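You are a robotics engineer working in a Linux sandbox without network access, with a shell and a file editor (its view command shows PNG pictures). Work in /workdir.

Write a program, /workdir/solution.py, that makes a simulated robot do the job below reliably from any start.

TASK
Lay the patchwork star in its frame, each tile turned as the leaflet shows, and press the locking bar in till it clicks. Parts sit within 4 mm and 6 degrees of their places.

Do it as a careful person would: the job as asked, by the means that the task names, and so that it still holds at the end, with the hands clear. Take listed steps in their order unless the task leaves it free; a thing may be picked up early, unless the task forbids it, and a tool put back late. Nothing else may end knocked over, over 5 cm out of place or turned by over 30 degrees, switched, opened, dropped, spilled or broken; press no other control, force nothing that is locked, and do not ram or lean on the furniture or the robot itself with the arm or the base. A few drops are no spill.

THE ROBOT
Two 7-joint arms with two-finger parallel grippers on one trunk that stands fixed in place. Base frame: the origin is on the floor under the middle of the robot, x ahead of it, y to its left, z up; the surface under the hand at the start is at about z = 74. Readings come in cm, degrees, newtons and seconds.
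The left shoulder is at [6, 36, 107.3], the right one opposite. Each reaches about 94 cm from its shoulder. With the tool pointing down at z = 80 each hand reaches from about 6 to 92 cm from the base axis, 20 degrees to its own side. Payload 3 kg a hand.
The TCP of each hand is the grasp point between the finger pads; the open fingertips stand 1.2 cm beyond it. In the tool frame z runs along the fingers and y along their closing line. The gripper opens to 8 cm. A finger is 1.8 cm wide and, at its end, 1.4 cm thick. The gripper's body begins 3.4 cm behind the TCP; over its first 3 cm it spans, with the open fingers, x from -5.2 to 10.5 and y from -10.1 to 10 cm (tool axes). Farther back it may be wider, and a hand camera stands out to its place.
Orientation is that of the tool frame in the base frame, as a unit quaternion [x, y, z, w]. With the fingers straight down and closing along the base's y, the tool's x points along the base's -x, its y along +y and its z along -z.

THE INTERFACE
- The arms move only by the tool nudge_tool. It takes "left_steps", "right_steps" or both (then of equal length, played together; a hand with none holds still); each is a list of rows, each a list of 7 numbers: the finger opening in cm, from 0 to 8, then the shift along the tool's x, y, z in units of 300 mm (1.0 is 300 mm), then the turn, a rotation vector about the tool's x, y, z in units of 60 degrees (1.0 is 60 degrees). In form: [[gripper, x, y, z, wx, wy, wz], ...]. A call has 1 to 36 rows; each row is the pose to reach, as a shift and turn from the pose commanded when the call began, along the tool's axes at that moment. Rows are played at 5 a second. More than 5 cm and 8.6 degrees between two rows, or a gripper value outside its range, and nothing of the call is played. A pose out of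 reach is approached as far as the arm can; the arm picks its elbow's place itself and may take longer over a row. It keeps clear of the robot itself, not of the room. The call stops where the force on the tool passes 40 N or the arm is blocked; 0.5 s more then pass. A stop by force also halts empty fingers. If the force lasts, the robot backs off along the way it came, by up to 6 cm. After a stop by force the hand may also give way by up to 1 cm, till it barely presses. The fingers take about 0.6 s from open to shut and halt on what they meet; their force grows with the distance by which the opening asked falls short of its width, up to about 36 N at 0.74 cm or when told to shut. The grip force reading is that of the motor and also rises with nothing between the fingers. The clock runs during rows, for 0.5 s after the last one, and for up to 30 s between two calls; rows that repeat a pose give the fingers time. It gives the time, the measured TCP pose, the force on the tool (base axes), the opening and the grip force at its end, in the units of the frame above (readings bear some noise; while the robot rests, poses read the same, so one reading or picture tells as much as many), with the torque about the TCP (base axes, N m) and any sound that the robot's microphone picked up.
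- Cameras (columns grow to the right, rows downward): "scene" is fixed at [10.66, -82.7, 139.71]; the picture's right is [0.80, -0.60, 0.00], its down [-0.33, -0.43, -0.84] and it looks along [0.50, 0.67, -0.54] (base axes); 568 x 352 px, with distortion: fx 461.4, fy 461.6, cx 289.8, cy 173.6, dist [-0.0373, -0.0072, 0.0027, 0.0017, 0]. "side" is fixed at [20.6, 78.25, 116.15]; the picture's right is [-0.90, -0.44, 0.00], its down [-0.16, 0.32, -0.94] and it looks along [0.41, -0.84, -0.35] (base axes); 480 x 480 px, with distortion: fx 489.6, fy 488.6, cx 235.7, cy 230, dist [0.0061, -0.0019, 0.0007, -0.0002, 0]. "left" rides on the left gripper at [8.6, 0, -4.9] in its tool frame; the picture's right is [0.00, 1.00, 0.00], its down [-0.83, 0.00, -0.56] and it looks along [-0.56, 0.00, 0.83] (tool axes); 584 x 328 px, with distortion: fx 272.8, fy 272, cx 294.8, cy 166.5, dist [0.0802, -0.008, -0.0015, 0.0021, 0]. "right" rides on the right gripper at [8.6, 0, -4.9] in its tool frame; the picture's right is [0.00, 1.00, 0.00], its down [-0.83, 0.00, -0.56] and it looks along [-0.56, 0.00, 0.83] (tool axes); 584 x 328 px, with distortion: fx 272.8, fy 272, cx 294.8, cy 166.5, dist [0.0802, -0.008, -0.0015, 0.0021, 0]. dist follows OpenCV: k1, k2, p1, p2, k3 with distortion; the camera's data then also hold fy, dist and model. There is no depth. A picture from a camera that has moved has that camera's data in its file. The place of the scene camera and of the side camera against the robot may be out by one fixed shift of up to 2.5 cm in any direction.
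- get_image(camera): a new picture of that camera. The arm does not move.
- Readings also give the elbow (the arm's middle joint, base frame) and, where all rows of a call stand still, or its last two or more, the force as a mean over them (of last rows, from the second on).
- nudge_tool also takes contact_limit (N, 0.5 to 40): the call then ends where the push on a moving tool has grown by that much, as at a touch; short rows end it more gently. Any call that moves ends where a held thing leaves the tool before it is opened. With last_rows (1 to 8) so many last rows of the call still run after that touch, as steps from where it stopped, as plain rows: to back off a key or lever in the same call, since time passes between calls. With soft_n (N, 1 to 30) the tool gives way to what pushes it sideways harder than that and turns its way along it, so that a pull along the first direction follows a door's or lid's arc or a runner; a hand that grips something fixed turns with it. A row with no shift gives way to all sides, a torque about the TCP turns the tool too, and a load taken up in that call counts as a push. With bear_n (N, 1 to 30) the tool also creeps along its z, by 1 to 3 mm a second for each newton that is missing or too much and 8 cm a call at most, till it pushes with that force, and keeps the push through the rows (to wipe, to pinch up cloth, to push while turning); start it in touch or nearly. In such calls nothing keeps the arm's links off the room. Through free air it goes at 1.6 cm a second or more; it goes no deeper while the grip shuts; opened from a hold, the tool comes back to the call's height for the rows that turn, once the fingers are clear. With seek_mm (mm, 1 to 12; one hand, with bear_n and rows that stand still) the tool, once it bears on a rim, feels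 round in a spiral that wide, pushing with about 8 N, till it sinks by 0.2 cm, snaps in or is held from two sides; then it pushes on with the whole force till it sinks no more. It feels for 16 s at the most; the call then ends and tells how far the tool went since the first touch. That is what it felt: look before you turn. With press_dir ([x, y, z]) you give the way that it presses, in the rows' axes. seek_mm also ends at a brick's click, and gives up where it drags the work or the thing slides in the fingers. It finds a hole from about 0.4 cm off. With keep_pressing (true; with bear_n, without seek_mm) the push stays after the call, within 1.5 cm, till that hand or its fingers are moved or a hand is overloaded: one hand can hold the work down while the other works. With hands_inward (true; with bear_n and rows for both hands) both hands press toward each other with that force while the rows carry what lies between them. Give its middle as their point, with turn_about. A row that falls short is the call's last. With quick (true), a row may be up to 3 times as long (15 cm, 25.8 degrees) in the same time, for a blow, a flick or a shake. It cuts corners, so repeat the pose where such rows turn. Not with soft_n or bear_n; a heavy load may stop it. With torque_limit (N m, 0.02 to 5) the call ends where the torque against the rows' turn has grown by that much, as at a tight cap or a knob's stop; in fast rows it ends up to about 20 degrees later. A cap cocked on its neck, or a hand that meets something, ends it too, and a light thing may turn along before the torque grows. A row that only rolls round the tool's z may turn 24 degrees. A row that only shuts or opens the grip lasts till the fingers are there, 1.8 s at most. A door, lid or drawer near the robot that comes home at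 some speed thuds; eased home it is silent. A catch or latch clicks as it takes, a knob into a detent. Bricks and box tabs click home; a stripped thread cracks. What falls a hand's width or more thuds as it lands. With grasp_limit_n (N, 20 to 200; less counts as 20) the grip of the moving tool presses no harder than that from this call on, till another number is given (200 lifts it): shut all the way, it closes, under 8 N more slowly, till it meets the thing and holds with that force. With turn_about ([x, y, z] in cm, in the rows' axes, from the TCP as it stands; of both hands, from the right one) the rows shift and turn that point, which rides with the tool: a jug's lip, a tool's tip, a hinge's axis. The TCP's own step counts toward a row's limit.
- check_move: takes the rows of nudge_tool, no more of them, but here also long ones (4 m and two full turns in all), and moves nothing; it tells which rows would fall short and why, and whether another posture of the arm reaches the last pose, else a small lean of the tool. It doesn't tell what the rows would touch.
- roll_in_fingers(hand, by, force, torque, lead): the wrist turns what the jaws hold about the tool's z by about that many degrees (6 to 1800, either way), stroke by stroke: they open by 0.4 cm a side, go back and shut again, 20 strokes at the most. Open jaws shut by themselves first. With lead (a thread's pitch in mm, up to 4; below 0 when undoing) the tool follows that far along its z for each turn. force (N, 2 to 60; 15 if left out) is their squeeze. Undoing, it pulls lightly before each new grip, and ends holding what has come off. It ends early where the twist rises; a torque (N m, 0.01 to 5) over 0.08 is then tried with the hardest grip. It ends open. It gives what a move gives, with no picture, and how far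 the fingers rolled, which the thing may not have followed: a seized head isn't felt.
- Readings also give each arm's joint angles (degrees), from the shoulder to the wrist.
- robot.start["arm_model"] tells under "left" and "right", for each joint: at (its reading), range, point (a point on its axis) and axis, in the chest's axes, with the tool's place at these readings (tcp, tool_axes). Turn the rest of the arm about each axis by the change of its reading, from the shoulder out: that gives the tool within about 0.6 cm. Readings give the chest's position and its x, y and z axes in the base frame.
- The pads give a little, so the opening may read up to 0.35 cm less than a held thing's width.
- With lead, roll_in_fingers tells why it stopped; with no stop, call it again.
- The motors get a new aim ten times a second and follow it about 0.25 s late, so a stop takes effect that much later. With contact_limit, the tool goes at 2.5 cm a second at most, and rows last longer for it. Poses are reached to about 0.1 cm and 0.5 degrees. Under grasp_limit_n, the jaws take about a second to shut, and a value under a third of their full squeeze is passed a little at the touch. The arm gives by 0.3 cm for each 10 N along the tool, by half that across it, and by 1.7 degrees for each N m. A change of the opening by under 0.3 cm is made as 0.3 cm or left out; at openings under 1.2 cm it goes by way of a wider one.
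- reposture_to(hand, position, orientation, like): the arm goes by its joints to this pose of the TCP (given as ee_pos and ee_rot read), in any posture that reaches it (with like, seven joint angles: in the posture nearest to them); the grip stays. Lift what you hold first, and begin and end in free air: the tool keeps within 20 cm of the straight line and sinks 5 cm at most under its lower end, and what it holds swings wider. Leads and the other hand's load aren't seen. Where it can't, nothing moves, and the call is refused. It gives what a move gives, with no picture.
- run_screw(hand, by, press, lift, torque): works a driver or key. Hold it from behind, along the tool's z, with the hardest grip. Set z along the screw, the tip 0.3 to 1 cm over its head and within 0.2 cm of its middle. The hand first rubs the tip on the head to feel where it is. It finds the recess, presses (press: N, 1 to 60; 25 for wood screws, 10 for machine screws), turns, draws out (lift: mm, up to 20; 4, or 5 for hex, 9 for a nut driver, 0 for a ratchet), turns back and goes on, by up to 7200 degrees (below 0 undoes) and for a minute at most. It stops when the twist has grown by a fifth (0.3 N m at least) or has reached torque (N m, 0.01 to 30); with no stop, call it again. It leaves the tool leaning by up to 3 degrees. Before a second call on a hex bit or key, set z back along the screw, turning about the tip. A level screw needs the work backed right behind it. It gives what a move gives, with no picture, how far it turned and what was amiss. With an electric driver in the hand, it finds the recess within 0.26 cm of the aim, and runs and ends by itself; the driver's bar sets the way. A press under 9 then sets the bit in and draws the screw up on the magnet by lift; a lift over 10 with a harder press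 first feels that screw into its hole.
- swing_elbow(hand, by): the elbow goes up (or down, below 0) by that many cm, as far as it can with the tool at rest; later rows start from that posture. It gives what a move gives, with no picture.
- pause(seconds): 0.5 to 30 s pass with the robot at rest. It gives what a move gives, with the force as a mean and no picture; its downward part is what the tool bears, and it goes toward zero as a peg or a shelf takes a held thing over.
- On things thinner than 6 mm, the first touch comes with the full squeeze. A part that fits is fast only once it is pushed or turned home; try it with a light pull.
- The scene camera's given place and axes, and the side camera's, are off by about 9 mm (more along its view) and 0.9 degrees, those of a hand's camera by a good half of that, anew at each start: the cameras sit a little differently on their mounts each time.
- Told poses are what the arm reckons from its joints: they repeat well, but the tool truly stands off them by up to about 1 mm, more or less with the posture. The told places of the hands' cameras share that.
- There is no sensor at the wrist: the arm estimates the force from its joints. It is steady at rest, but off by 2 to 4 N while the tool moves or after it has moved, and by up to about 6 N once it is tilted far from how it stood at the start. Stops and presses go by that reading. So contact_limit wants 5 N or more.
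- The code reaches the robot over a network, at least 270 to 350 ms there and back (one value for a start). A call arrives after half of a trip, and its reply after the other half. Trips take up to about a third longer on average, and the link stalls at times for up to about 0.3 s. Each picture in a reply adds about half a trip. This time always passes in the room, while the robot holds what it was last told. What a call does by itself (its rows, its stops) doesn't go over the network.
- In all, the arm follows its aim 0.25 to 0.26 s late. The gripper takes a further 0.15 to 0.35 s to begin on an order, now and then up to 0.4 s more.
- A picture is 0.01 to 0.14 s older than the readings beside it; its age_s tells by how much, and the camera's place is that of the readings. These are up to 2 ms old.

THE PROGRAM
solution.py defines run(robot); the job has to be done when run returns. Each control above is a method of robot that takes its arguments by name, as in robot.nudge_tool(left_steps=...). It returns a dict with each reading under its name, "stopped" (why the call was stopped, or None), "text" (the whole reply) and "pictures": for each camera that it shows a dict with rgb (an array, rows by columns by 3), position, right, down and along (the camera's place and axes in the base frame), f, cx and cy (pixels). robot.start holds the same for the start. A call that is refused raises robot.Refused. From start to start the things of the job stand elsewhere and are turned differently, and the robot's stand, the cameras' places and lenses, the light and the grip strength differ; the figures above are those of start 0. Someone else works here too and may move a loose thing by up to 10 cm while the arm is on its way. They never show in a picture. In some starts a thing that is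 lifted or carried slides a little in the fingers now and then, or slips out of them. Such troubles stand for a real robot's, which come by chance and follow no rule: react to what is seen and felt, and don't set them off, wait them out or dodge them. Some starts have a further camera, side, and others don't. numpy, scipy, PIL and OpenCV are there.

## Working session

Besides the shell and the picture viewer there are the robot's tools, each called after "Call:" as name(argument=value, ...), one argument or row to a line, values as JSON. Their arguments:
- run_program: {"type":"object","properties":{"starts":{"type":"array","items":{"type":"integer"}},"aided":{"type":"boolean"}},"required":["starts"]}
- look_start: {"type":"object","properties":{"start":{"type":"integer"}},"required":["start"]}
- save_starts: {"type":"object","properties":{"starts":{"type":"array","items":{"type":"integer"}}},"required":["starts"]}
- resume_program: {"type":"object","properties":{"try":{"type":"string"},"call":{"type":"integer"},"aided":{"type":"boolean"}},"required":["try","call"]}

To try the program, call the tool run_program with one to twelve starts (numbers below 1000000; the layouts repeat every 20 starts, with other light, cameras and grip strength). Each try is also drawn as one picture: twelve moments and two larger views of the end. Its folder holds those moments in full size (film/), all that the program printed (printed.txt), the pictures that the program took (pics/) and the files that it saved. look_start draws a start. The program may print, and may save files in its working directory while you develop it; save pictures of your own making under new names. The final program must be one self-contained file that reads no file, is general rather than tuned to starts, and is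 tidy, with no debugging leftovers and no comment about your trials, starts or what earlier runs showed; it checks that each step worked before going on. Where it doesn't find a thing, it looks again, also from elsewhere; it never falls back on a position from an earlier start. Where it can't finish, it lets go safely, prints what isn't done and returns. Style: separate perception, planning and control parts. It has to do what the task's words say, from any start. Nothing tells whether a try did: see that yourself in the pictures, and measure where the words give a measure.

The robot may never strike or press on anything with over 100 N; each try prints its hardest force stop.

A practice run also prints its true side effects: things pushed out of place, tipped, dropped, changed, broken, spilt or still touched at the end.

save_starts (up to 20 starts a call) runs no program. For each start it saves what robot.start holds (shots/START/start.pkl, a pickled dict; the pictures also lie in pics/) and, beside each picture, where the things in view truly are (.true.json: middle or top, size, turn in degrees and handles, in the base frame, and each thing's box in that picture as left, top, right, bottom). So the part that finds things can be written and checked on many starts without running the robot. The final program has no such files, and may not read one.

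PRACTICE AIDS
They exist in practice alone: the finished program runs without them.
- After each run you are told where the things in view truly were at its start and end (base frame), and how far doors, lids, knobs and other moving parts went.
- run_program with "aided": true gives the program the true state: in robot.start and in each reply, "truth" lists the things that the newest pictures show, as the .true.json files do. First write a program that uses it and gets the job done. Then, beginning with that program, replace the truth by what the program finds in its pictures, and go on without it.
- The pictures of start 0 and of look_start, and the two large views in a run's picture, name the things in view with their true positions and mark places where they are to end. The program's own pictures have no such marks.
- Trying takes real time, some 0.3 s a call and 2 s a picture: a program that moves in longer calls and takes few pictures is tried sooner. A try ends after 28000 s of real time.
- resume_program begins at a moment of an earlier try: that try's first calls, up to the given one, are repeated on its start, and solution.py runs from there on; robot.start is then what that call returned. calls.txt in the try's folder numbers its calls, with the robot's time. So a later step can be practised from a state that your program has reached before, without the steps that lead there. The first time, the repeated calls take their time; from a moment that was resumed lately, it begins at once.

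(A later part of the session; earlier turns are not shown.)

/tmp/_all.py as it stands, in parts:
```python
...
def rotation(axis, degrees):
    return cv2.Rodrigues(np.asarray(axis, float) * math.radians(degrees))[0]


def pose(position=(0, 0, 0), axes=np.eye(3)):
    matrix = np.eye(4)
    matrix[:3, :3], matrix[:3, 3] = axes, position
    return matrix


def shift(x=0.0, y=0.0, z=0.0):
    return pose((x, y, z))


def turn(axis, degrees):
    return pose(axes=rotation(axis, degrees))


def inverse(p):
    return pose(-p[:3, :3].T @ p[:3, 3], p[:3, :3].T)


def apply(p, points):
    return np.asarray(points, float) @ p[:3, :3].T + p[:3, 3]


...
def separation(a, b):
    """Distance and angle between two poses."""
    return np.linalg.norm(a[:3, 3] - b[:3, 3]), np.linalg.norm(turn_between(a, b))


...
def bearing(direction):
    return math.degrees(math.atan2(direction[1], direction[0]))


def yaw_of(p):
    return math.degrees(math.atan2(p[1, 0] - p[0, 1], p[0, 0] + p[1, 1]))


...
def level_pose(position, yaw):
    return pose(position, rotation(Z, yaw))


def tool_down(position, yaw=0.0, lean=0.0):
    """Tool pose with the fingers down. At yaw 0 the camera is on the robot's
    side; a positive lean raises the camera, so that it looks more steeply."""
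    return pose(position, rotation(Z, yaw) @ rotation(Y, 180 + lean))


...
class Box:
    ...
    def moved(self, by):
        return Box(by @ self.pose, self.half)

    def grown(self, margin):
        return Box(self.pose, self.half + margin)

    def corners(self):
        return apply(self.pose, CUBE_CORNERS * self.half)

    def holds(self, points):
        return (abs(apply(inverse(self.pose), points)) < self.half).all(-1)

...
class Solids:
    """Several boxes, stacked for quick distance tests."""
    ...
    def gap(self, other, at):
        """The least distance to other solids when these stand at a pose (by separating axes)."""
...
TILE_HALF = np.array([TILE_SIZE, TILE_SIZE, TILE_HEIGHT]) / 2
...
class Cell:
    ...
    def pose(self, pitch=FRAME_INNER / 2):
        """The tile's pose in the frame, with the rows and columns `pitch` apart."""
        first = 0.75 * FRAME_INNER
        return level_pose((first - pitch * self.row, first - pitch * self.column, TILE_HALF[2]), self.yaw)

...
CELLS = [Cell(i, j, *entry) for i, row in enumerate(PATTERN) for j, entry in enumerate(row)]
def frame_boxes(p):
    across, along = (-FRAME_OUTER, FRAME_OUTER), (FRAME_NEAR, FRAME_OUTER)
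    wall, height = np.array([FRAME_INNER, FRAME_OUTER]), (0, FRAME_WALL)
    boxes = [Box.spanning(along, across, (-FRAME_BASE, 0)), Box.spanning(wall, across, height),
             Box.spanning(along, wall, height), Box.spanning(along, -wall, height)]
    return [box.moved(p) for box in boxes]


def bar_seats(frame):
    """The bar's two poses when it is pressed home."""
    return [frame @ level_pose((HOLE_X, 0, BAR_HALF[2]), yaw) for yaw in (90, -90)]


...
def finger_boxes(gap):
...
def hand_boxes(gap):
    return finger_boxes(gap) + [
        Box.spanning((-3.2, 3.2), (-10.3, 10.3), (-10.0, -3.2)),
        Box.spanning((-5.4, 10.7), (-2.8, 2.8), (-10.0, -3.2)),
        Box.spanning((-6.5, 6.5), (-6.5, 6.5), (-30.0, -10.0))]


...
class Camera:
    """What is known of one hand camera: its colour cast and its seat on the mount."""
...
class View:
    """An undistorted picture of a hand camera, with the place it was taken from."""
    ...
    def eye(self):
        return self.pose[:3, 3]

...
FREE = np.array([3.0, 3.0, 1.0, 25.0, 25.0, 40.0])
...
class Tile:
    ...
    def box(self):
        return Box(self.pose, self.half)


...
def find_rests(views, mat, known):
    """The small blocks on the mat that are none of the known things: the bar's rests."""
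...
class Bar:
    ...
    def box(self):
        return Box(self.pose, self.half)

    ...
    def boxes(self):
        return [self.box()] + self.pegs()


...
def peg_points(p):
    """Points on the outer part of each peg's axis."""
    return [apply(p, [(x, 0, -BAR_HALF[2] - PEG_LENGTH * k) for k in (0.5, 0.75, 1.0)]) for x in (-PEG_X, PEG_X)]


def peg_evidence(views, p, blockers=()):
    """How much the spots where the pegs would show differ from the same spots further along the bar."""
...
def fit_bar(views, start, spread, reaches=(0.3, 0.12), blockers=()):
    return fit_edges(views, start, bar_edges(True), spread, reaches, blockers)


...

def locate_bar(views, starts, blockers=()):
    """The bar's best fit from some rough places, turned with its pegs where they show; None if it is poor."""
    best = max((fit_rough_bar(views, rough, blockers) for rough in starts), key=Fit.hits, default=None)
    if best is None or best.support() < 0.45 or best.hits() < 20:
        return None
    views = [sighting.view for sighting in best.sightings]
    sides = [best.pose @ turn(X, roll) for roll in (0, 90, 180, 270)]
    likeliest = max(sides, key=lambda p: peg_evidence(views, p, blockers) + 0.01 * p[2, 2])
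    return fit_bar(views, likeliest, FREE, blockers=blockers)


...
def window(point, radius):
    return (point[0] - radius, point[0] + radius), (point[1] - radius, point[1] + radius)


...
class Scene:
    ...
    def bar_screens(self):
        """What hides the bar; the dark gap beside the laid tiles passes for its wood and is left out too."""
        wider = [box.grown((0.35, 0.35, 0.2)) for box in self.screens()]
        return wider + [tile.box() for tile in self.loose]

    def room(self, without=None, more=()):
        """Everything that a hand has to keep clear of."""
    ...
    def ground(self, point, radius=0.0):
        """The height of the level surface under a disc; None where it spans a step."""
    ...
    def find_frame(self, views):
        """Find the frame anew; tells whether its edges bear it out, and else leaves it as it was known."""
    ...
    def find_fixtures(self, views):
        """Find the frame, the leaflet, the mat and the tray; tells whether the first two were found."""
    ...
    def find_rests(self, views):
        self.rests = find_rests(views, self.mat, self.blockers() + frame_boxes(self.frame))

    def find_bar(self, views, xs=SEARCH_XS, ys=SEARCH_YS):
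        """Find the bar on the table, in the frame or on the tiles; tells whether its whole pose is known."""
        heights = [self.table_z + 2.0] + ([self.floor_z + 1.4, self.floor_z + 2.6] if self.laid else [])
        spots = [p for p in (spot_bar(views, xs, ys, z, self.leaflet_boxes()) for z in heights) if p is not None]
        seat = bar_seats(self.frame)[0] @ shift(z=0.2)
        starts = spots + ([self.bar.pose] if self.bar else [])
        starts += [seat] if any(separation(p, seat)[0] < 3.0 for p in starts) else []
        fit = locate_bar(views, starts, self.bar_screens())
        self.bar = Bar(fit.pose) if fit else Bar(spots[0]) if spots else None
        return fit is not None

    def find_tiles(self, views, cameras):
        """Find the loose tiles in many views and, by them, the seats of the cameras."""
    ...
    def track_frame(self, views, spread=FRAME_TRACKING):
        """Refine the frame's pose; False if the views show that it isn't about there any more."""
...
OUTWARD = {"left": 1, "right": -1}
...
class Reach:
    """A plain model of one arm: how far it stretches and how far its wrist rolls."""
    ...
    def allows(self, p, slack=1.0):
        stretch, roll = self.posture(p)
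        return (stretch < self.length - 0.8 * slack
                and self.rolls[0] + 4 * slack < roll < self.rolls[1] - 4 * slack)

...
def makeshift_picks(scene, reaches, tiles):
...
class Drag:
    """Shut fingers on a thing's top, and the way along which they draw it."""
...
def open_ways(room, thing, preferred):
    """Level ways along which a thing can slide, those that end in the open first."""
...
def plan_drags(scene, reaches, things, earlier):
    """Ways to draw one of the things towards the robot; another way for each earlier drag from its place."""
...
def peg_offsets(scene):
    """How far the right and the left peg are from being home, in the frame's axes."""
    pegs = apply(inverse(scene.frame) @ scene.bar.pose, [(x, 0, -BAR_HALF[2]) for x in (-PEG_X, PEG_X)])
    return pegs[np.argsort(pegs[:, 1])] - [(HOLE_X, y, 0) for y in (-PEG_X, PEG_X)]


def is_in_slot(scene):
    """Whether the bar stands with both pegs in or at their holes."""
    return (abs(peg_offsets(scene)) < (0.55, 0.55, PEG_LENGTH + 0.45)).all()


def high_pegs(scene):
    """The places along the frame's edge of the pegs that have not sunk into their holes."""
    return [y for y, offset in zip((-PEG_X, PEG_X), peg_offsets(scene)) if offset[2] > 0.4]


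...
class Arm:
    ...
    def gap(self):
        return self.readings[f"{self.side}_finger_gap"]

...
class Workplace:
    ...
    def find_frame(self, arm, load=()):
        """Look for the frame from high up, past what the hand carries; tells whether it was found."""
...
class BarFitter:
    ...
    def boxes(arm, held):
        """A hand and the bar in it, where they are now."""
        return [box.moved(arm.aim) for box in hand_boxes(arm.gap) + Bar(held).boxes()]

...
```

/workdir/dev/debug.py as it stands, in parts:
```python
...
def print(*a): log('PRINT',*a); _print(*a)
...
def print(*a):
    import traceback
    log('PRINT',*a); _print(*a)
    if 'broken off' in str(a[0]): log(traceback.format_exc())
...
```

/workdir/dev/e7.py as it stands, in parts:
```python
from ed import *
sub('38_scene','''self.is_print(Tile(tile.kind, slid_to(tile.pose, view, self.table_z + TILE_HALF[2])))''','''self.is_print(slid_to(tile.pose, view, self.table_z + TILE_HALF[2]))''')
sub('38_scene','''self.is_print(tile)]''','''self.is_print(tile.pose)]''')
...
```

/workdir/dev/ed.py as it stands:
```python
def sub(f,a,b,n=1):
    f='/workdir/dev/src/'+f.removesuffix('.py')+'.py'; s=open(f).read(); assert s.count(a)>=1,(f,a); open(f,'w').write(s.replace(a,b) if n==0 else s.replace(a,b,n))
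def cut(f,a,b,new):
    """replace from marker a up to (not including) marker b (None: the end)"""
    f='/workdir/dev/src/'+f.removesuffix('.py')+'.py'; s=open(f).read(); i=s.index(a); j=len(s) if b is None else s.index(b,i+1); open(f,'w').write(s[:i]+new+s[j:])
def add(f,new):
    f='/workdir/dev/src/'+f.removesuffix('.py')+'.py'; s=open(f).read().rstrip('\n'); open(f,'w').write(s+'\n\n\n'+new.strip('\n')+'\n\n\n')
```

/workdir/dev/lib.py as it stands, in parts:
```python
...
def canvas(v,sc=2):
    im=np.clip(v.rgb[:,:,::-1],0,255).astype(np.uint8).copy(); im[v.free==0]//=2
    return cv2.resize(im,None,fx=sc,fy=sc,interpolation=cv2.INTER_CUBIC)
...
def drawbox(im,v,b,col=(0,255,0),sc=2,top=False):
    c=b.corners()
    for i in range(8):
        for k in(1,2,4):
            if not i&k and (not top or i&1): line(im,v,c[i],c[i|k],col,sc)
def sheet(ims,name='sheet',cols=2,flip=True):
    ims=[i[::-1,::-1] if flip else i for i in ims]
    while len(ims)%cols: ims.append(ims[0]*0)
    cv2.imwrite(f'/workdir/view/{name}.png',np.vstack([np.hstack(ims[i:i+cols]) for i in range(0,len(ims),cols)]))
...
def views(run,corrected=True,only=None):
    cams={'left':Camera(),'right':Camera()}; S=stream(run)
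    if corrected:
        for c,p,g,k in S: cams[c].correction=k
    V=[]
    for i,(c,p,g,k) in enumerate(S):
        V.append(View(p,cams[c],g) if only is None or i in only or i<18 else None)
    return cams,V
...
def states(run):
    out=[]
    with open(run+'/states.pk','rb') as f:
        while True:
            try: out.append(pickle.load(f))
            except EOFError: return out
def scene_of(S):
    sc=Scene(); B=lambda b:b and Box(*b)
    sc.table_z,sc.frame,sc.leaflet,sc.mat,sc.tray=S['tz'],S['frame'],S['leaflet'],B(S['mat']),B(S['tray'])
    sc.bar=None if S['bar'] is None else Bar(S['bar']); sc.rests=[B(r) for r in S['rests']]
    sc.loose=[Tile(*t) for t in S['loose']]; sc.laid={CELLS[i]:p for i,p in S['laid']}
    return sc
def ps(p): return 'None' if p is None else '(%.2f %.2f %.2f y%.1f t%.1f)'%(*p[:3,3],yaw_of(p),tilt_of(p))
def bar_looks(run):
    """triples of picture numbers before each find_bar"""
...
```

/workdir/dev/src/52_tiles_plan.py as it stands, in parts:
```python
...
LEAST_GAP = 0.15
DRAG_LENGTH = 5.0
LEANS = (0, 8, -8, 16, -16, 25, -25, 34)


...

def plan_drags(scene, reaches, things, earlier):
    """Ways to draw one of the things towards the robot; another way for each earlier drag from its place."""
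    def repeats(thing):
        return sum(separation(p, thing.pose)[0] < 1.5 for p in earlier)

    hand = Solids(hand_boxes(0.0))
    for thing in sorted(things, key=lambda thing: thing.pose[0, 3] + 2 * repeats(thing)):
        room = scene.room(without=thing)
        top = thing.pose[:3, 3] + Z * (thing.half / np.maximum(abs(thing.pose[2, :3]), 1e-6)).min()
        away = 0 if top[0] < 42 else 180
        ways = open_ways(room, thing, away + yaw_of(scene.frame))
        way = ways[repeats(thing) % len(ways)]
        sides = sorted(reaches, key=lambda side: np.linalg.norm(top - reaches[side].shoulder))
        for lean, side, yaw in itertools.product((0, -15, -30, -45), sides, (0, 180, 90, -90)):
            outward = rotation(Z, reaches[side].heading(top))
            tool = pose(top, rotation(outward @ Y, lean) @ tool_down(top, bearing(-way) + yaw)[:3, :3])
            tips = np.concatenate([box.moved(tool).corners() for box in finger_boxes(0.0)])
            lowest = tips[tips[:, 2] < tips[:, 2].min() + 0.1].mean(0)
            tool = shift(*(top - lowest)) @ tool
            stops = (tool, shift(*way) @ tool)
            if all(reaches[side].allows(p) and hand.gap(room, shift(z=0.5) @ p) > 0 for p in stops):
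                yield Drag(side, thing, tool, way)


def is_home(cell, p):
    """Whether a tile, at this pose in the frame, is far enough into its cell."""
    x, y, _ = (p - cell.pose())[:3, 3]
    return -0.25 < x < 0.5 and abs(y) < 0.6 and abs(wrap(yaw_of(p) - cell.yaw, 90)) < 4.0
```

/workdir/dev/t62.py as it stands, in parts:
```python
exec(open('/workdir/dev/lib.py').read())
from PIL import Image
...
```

View /workdir/view/sheet.png

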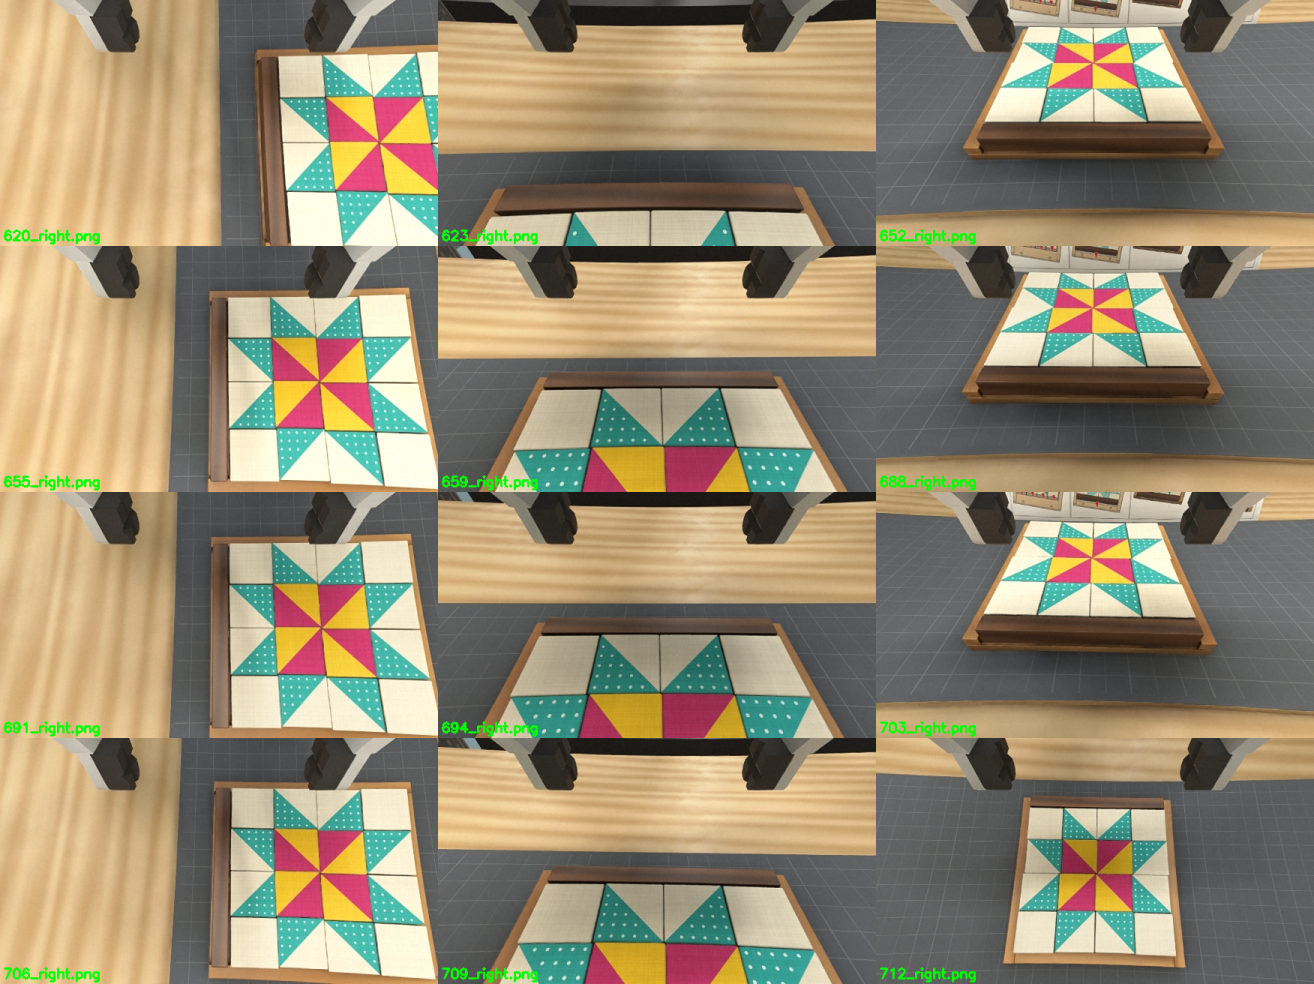

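```bash
cd /workdir; cat >> dev/lib.py <<'E'

from PIL import Image
def load(f):
    j=json.load(open(f[:-4]+'.json')); j['rgb']=np.array(Image.open(f).convert('RGB')); return j
def clean(run):
    """a clean build's try: (scene after the survey, cameras, {call: view maker})"""
    run='/workdir/runs/'+run
    fs=sorted(glob.glob(run+'/pics/*.png'),key=lambda f:int(os.path.basename(f).split('_')[0]))
    fs=[f for f in fs if not os.path.basename(f).startswith('000')]
    calls=[int(l.split()[0]) for l in open(run+'/calls.txt') if 'get_image' in l]
    assert len(calls)==len(fs),(len(calls),len(fs))
    cams={'left':Camera(),'right':Camera()}
    mk=lambda f,gap=8.0: View(load(f),cams[f[:-4].split('_')[-1]],gap)
    cache='/tmp/clean_%s.pk'%os.path.basename(run)
    if os.path.exists(cache): sc,c=pickle.load(open(cache,'rb')); cams.update(c)
    else:
        V=[mk(f) for f in fs[:8]]; sc=Scene(); sc.find_fixtures(V); sc.find_tiles(V,[])
        close=[mk(f) for f in fs[8:18]]; sc.find_tiles(V+close,list(cams.values())); sc.find_fixtures(V); sc.track_frame(V+close); sc.find_bar(V); sc.find_rests(V)
        pickle.dump((sc,cams),open(cache,'wb'))
    return sc,cams,{c:(lambda gap=8.0,f=f:mk(f,gap)) for c,f in zip(calls,fs)}
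E
cat > dev/t63.py <<'E'
exec(open('/workdir/dev/lib.py').read())
sc,cams,P=clean('027_start100'); print(ps(sc.frame),list(P)[-26:])
sc.loose=[]; sc.laid={c:c.pose(4.44) for c in CELLS}
print(sc.find_frame([P[655]()]),ps(sc.frame))
ims=[]
K=list(P); i=K.index(529)
for k in range(i,len(K)-1,3):
    V=[P[c]() for c in K[k:k+3]]
    sc.bar=Bar(bar_seats(sc.frame)[0]) if k==i else sc.bar
    r=sc.find_bar(V,*window(sc.bar.pose[:3,3],24)); t=sc.track_frame(V)
    print(K[k:k+3],r,t,ps(sc.frame),ps(sc.bar.pose),peg_offsets(sc).ravel(),is_in_slot(sc),high_pegs(sc))
    if k<i+6:
        for v in V:
            im=canvas(v,1); [drawbox(im,v,b,sc=1) for b in sc.bar.boxes()]; ims.append(im)
sheet(ims,cols=3)
E
python3 dev/t63.py
```

```text
(67.26 -9.10 75.75 y0.1 t0.0) [484, 487, 490, 493, 496, 509, 519, 529, 532, 535, 548, 551, 554, 564, 567, 570, 598, 601, 604, 632, 635, 638, 646, 649, 652, 655]
True (67.15 -8.91 75.75 y-0.2 t0.0)
[529, 532, 535] True True (67.10 -8.92 75.75 y-0.0 t0.0) (57.37 -8.89 76.83 y89.9 t2.0) [0.06 0.02 0.19 0.07 0.02 0.17] True []
[548, 551, 554] True True (67.09 -8.91 75.75 y-0.1 t0.0) (57.20 -8.90 76.68 y-90.2 t3.3) [-0.19  0.    0.02 -0.17  0.    0.04] True []
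[564, 567, 570] True True (67.09 -8.91 75.75 y-0.0 t0.0) (57.32 -8.89 76.71 y-90.0 t79.2) [0.88 0.03 0.79 0.89 0.03 0.78] False [-6.0, 6.0]
[598, 601, 604] True True (67.12 -8.90 75.75 y-0.1 t0.0) (57.22 -8.88 76.67 y-90.0 t3.9) [-0.19  0.01  0.01 -0.21  0.01  0.02] True []
[632, 635, 638] True True (67.14 -8.89 75.75 y-0.1 t0.0) (57.39 -8.84 76.69 y89.5 t2.4) [0.   0.03 0.08 0.08 0.03 0.  ] True []
[646, 649, 652] True True (67.16 -8.87 75.75 y-0.2 t0.0) (57.28 -8.86 76.67 y89.7 t3.4) [-0.17 -0.02 -0.01 -0.16 -0.02  0.04] True []
```

View /workdir/view/sheet.png

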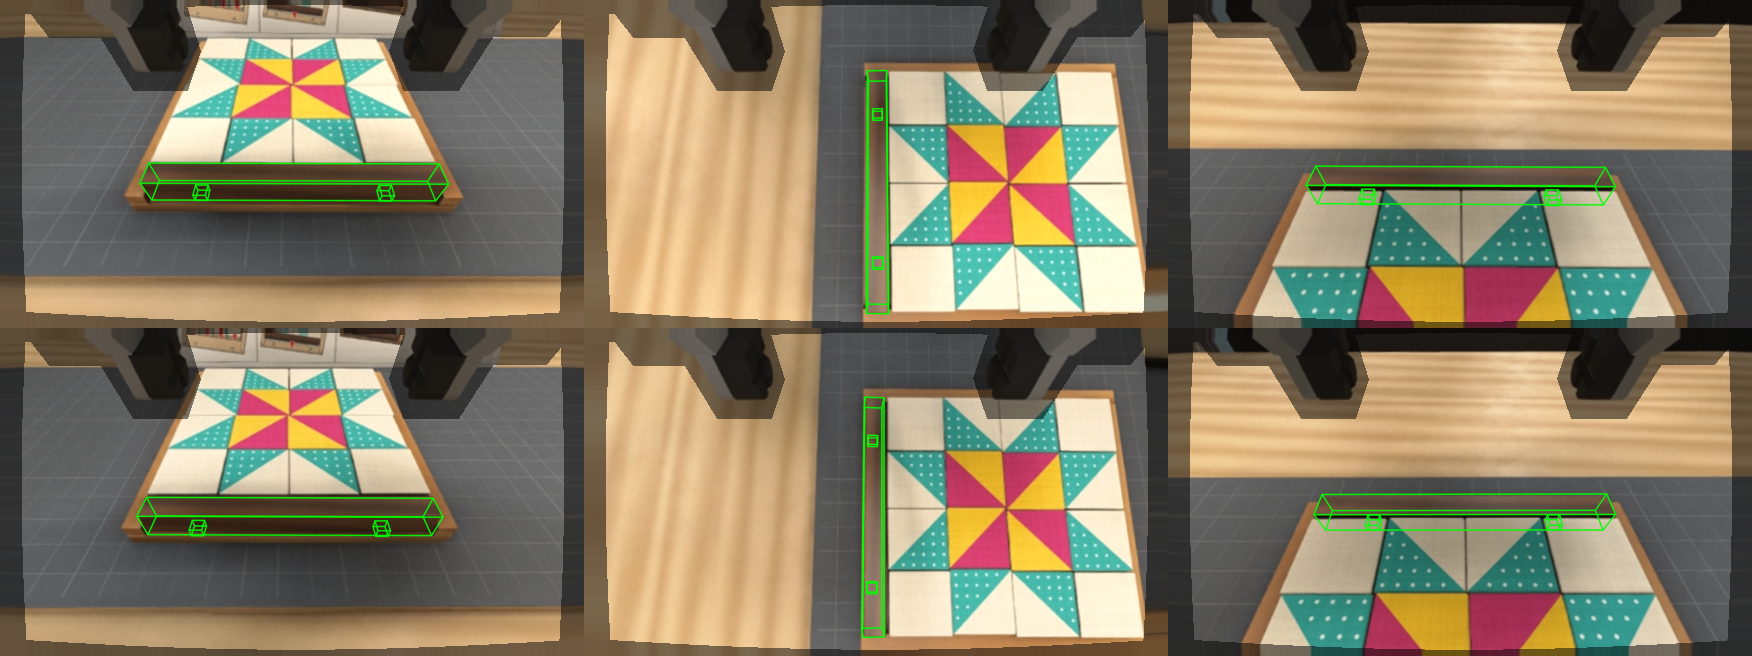

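```bash
cd /workdir; python3 - <<'E'
exec(open('dev/ed.py').read())
sub('36_bar','''def locate_bar(views, starts, blockers=()):
    """The bar's best fit from some rough places, turned with its pegs where they show; None if it is poor."""''','''def locate_bar(views, starts, blockers, frame):
    """The bar's best fit from some rough places, turned with its pegs where they show; None if it is poor."""''')
sub('36_bar','''    sides = [best.pose @ turn(X, roll) for roll in (0, 90, 180, 270)]
    likeliest = max(sides, key=lambda p: peg_evidence(views, p, blockers) + 0.01 * p[2, 2])
    return fit_bar(views, likeliest, FREE, blockers=blockers)
''','''    screens = blockers + frame_boxes(frame)

    def likelihood(p):
        buried = any(box.grown(-0.5).holds(points[-1]) for box in blockers for points in peg_points(p))
        return peg_evidence(views, p, screens) + 0.01 * p[2, 2] - buried

    likeliest = max((best.pose @ turn(X, roll) for roll in (0, 90, 180, 270)), key=likelihood)
    return fit_bar(views, likeliest, FREE, blockers=blockers)
''')
sub('38_scene','locate_bar(views, starts, self.bar_screens())','locate_bar(views, starts, self.bar_screens(), self.frame)')
E
cat > dev/t64.py <<'E'
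exec(open('/workdir/dev/lib.py').read())
cv2.setNumThreads(1)
runs=sorted(glob.glob('/workdir/runs/02[234]_*'))[int(sys.argv[1])::2]
for run in runs:
    if 'lock STATE' not in open(run+'/log.txt').read(): continue
    looks=bar_looks(run); S=states(run)[-1][2]
    for pics,l in looks[-2:]:
        sc=scene_of(S); sc.bar=Bar(bar_seats(sc.frame)[0]); cams,V=views(run,only=pics); V=[V[i] for i in pics]
        r=sc.find_bar(V,*window(sc.bar.pose[:3,3],24))
        print(run[-11:],r,ps(sc.bar.pose),peg_offsets(sc).ravel(),is_in_slot(sc),high_pegs(sc),'| was',l[12:45],flush=True)
E
export OMP_NUM_THREADS=1 OPENBLAS_NUM_THREADS=1; (python3 dev/t64.py 0 > /tmp/a0.txt 2>&1 &) ; python3 dev/t63.py | tail -6; cat > dev/t65.py <<'E'
exec(open('/workdir/dev/lib.py').read())
cv2.setNumThreads(1)
rng=np.random.default_rng(1); bad=[]; n=0; nd=0
seen=set()
for run in sorted(glob.glob('/workdir/runs/02[34]_*')):
    s=int(run.split('start')[1])%20
    if s in seen: continue
    seen.add(s)
    start=pickle.load(open('/workdir/shots/%d/start.pkl'%s,'rb')); R={k:Reach(start,k) for k in OUTWARD}
    sc=scene_of(states(run)[0][2]); tiles=list(sc.loose); far=[t for t in tiles if t.pose[0,3]>sc.frame[0,3]+6]
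    for k in range(int(sys.argv[1])):
        t=far[rng.integers(len(far))]; a=rng.uniform(-90,90); p=t.pose[:3,3]+rng.uniform(5,10)*rotation(Z,a)@X
        g=sc.ground(p,2.6)
        if g is None: continue
        sc.loose=[]; tile=Tile('star',level_pose((*p[:2],g+0.9),rng.uniform(0,360)))
        if Solids([Box(shift(z=0.3)@tile.pose,TILE_HALF-(0,0,0.1))]).gap(sc.room(),np.eye(4))<0: continue
        sc.loose=[tile]; n+=1; earlier=[]; p0=tile.pose
        for step in range(6):
            if makeshift_picks(sc,R,[tile]): break
            d=next(plan_drags(sc,R,[tile],earlier),None)
            if d is None: step=9; break
            nd+=1; earlier.append(tile.pose); room=sc.room(without=tile)
            for i in range(10):
                q=shift(*(d.way/10))@tile.pose
                if Solids([Box(shift(z=0.3)@q,TILE_HALF-(0.6,0.6,0.1))]).gap(room,np.eye(4))<0: break
                tile.pose=q
        if step>=3: print(s,'drags',len(earlier),'FAIL' if step>=5 else 'ok',p0[:2,3],'in leaflet',apply(inverse(sc.leaflet),p0[:3,3])[:2],'end',apply(inverse(sc.leaflet),tile.pose[:3,3])[:2],flush=True)
print(n,nd,len(seen))
E
python3 dev/t65.py 20
```

```text
[529, 532, 535] True True (67.10 -8.92 75.75 y-0.0 t0.0) (57.37 -8.89 76.83 y89.9 t2.0) [0.06 0.02 0.19 0.07 0.02 0.17] True []
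[548, 551, 554] True True (67.09 -8.91 75.75 y-0.1 t0.0) (57.20 -8.90 76.68 y-90.2 t3.3) [-0.19  0.    0.02 -0.17  0.    0.04] True []
[564, 567, 570] True True (67.09 -8.92 75.75 y-0.0 t0.0) (57.23 -8.88 76.65 y-90.1 t7.4) [-0.22  0.03  0.02 -0.21  0.03 -0.01] True []
[598, 601, 604] True True (67.12 -8.90 75.75 y-0.1 t0.0) (57.22 -8.88 76.67 y-90.0 t3.9) [-0.19  0.01  0.01 -0.21  0.01  0.02] True []
[632, 635, 638] True True (67.14 -8.89 75.75 y-0.1 t0.0) (57.28 -8.17 76.63 y-90.7 t3.6) [-0.21  0.7   0.04 -0.09  0.7  -0.08] False []
[646, 649, 652] True True (67.15 -8.87 75.75 y-0.2 t0.0) (57.31 -8.16 76.59 y-90.4 t4.3) [-0.17  0.68 -0.04 -0.13  0.68 -0.07] False []
12 drags 0 FAIL [89.47 17.87] in leaflet [ 5.08 26.24] end [ 5.08 26.24]
12 drags 0 FAIL [90.98 20.46] in leaflet [ 6.53 28.86] end [ 6.53 28.86]
12 drags 0 FAIL [ 85.74 -34.19] in leaflet [  2.35 -25.89] end [  2.35 -25.89]
12 drags 0 FAIL [91.13 19.35] in leaflet [ 6.7  27.75] end [ 6.7  27.75]
13 drags 0 FAIL [ 90.16 -24.65] in leaflet [  6.15 -25.97] end [  6.15 -25.97]
13 drags 0 FAIL [89.17 28.27] in leaflet [ 4.83 26.93] end [ 4.83 26.93]
0 drags 0 FAIL [90.56 16.14] in leaflet [ 6.68 30.96] end [ 6.68 30.96]
2 drags 1 FAIL [ 94.26 -37.09] in leaflet [  4.7  -33.09] end [  4.55 -38.08]
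2 drags 0 FAIL [ 92.08 -34.21] in leaflet [  2.61 -30.14] end [  2.61 -30.14]
4 drags 0 FAIL [ 80.64 -20.26] in leaflet [  2.68 -26.24] end [  2.68 -26.24]
6 drags 0 FAIL [ 91.63 -38.65] in leaflet [  6.83 -29.01] end [  6.83 -29.01]
6 drags 0 FAIL [ 87.38 -34.48] in leaflet [  2.64 -24.77] end [  2.64 -24.77]
7 drags 0 FAIL [97.77 24.57] in leaflet [ 9.6  29.15] end [ 9.6  29.15]
7 drags 0 FAIL [93.65 27.06] in leaflet [ 5.55 31.75] end [ 5.55 31.75]
7 drags 0 FAIL [96.21 21.35] in leaflet [ 7.95 25.97] end [ 7.95 25.97]
7 drags 0 FAIL [ 93.   -36.17] in leaflet [  3.16 -31.44] end [  3.16 -31.44]
7 drags 0 FAIL [93.39 26.65] in leaflet [ 5.28 31.35] end [ 5.28 31.35]
8 drags 0 FAIL [ 83.1  -28.14] in leaflet [  4.05 -25.34] end [  4.05 -25.34]
8 drags 0 FAIL [ 85.46 -27.68] in leaflet [  6.42 -24.91] end [  6.42 -24.91]
11 drags 0 FAIL [93.04 29.68] in leaflet [ 5.56 28.73] end [ 5.56 28.73]
11 drags 0 FAIL [93.4  29.98] in leaflet [ 5.93 29.02] end [ 5.93 29.02]
11 drags 0 FAIL [92.66 25.73] in leaflet [ 5.13 24.78] end [ 5.13 24.78]
11 drags 0 FAIL [95.88 38.2 ] in leaflet [ 8.51 37.21] end [ 8.51 37.21]
17 drags 0 FAIL [88.28 22.31] in leaflet [10.29 26.24] end [10.29 26.24]
19 drags 0 FAIL [81.58 26.38] in leaflet [ 3.12 25.44] end [ 3.12 25.44]
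178 4 20
```

```bash
cd /workdir; export OMP_NUM_THREADS=1 OPENBLAS_NUM_THREADS=1; python3 - <<'E'
exec(open('dev/ed.py').read())
cut('52_tiles_plan','def plan_drags','def is_home','''def dragging_tools(reach, top, way, lean):
    """Shut fingers on a point, leaning so far towards their shoulder or to either side of it."""
    for swing in (0, 30, -30, 60, -60, 90, -90) if lean else (0,):
        heading = reach.heading(top) + swing
        square = heading if swing else bearing(-way)
        for yaw in (0, 180, 90, -90):
            axes = rotation(rotation(Z, heading) @ Y, -lean) @ tool_down(top, square + yaw)[:3, :3]
            tips = np.concatenate([box.moved(pose(axes=axes)).corners() for box in finger_boxes(0.0)])
            yield pose(top - tips[tips[:, 2] < tips[:, 2].min() + 0.1].mean(0), axes)


def plan_drags(scene, reaches, things, earlier):
    """Ways to draw one of the things towards the robot; another way for each earlier drag from its place."""
    def repeats(thing):
        return sum(separation(p, thing.pose)[0] < 1.5 for p in earlier)

    hand = Solids(hand_boxes(0.0))
    for thing in sorted(things, key=lambda thing: thing.pose[0, 3] + 2 * repeats(thing)):
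        room = scene.room(without=thing)
        top = thing.pose[:3, 3] + Z * (thing.half / np.maximum(abs(thing.pose[2, :3]), 1e-6)).min()
        away = 0 if top[0] < 42 else 180
        ways = open_ways(room, thing, away + yaw_of(scene.frame))
        first = repeats(thing) % len(ways)
        sides = sorted(reaches, key=lambda side: np.linalg.norm(top - reaches[side].shoulder))
        for way, lean, side in itertools.product(ways[first:] + ways[:first], DRAG_LEANS, sides):
            for tool in dragging_tools(reaches[side], top, way, lean):
                stops = (tool, shift(*way) @ tool)
                if all(reaches[side].allows(p) and hand.gap(room, shift(z=0.5) @ p) > 0 for p in stops):
                    yield Drag(side, thing, tool, way)


''')
sub('52_tiles_plan','DRAG_LENGTH = 5.0\n','DRAG_LENGTH = 5.0\nDRAG_LEANS = (0, 15, 30, 45, 55)\n')
E
python3 dev/t65.py 20; cat /tmp/a0.txt | cut -c1-170
```

```text
2 drags 6 FAIL [ 94.26 -37.09] in leaflet [  4.7  -33.09] end [  1.12 -34.44]
7 drags 0 FAIL [97.77 24.57] in leaflet [ 9.6  29.15] end [ 9.6  29.15]
7 drags 6 FAIL [93.65 27.06] in leaflet [ 5.55 31.75] end [ 2.06 33.31]
7 drags 0 FAIL [96.21 21.35] in leaflet [ 7.95 25.97] end [ 7.95 25.97]
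8 drags 0 FAIL [ 85.46 -27.68] in leaflet [  6.42 -24.91] end [  6.42 -24.91]
11 drags 0 FAIL [92.66 25.73] in leaflet [ 5.13 24.78] end [ 5.13 24.78]
11 drags 0 FAIL [95.88 38.2 ] in leaflet [ 8.51 37.21] end [ 8.51 37.21]
178 36 20
022_start23 True (57.39 0.88 76.77 y90.9 t0.6) [-0.01  0.04  0.21 -0.12  0.04  0.15] True [] | was True [57.38  0.89 76.77] z-axis [
022_start23 True (57.42 0.85 76.66 y-89.7 t2.5) [-0.01  0.01  0.09  0.01  0.01  0.05] True [] | was True [57.42  0.85 76.66] z-axis [
022_start31 True (62.41 1.14 76.78 y90.1 t5.0) [-0.19  0.07  0.12 -0.16  0.07  0.06] True [] | was True [62.48  1.12 76.82] z-axis [
022_start31 True (62.55 1.11 76.74 y90.1 t2.3) [0.05 0.04 0.08 0.09 0.04 0.03] True [] | was True [62.55  1.09 76.75] z-axis [
022_start33 True (63.40 -1.49 76.85 y-84.5 t4.2) [0.07 0.03 0.12 0.09 0.03 0.16] True [] | was True [63.4  -1.48 76.84] z-axis [
022_start33 True (63.43 -1.49 76.72 y95.4 t3.1) [0.07 0.03 0.01 0.11 0.03 0.03] True [] | was True [63.4  -1.5  76.72] z-axis [
022_start35 True (52.15 -8.40 76.85 y89.5 t2.4) [0.05 0.03 0.17 0.11 0.03 0.17] True [] | was True [52.15 -8.4  76.84] z-axis [
022_start35 True (52.06 -8.42 76.72 y-90.0 t0.9) [-0.01  0.01  0.05 -0.04  0.01  0.03] True [] | was True [52.06 -8.42 76.72] z-axis [
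022_start37 True (52.55 -3.90 76.82 y90.3 t3.3) [0.1  0.03 0.13 0.12 0.03 0.12] True [] | was True [52.56 -3.9  76.85] z-axis [
022_start37 True (52.48 -3.92 76.69 y-89.7 t7.0) [-0.13  0.01  0.01 -0.11  0.01 -0.01] True [] | was True [52.52 -3.92 76.69] z-axis [
```

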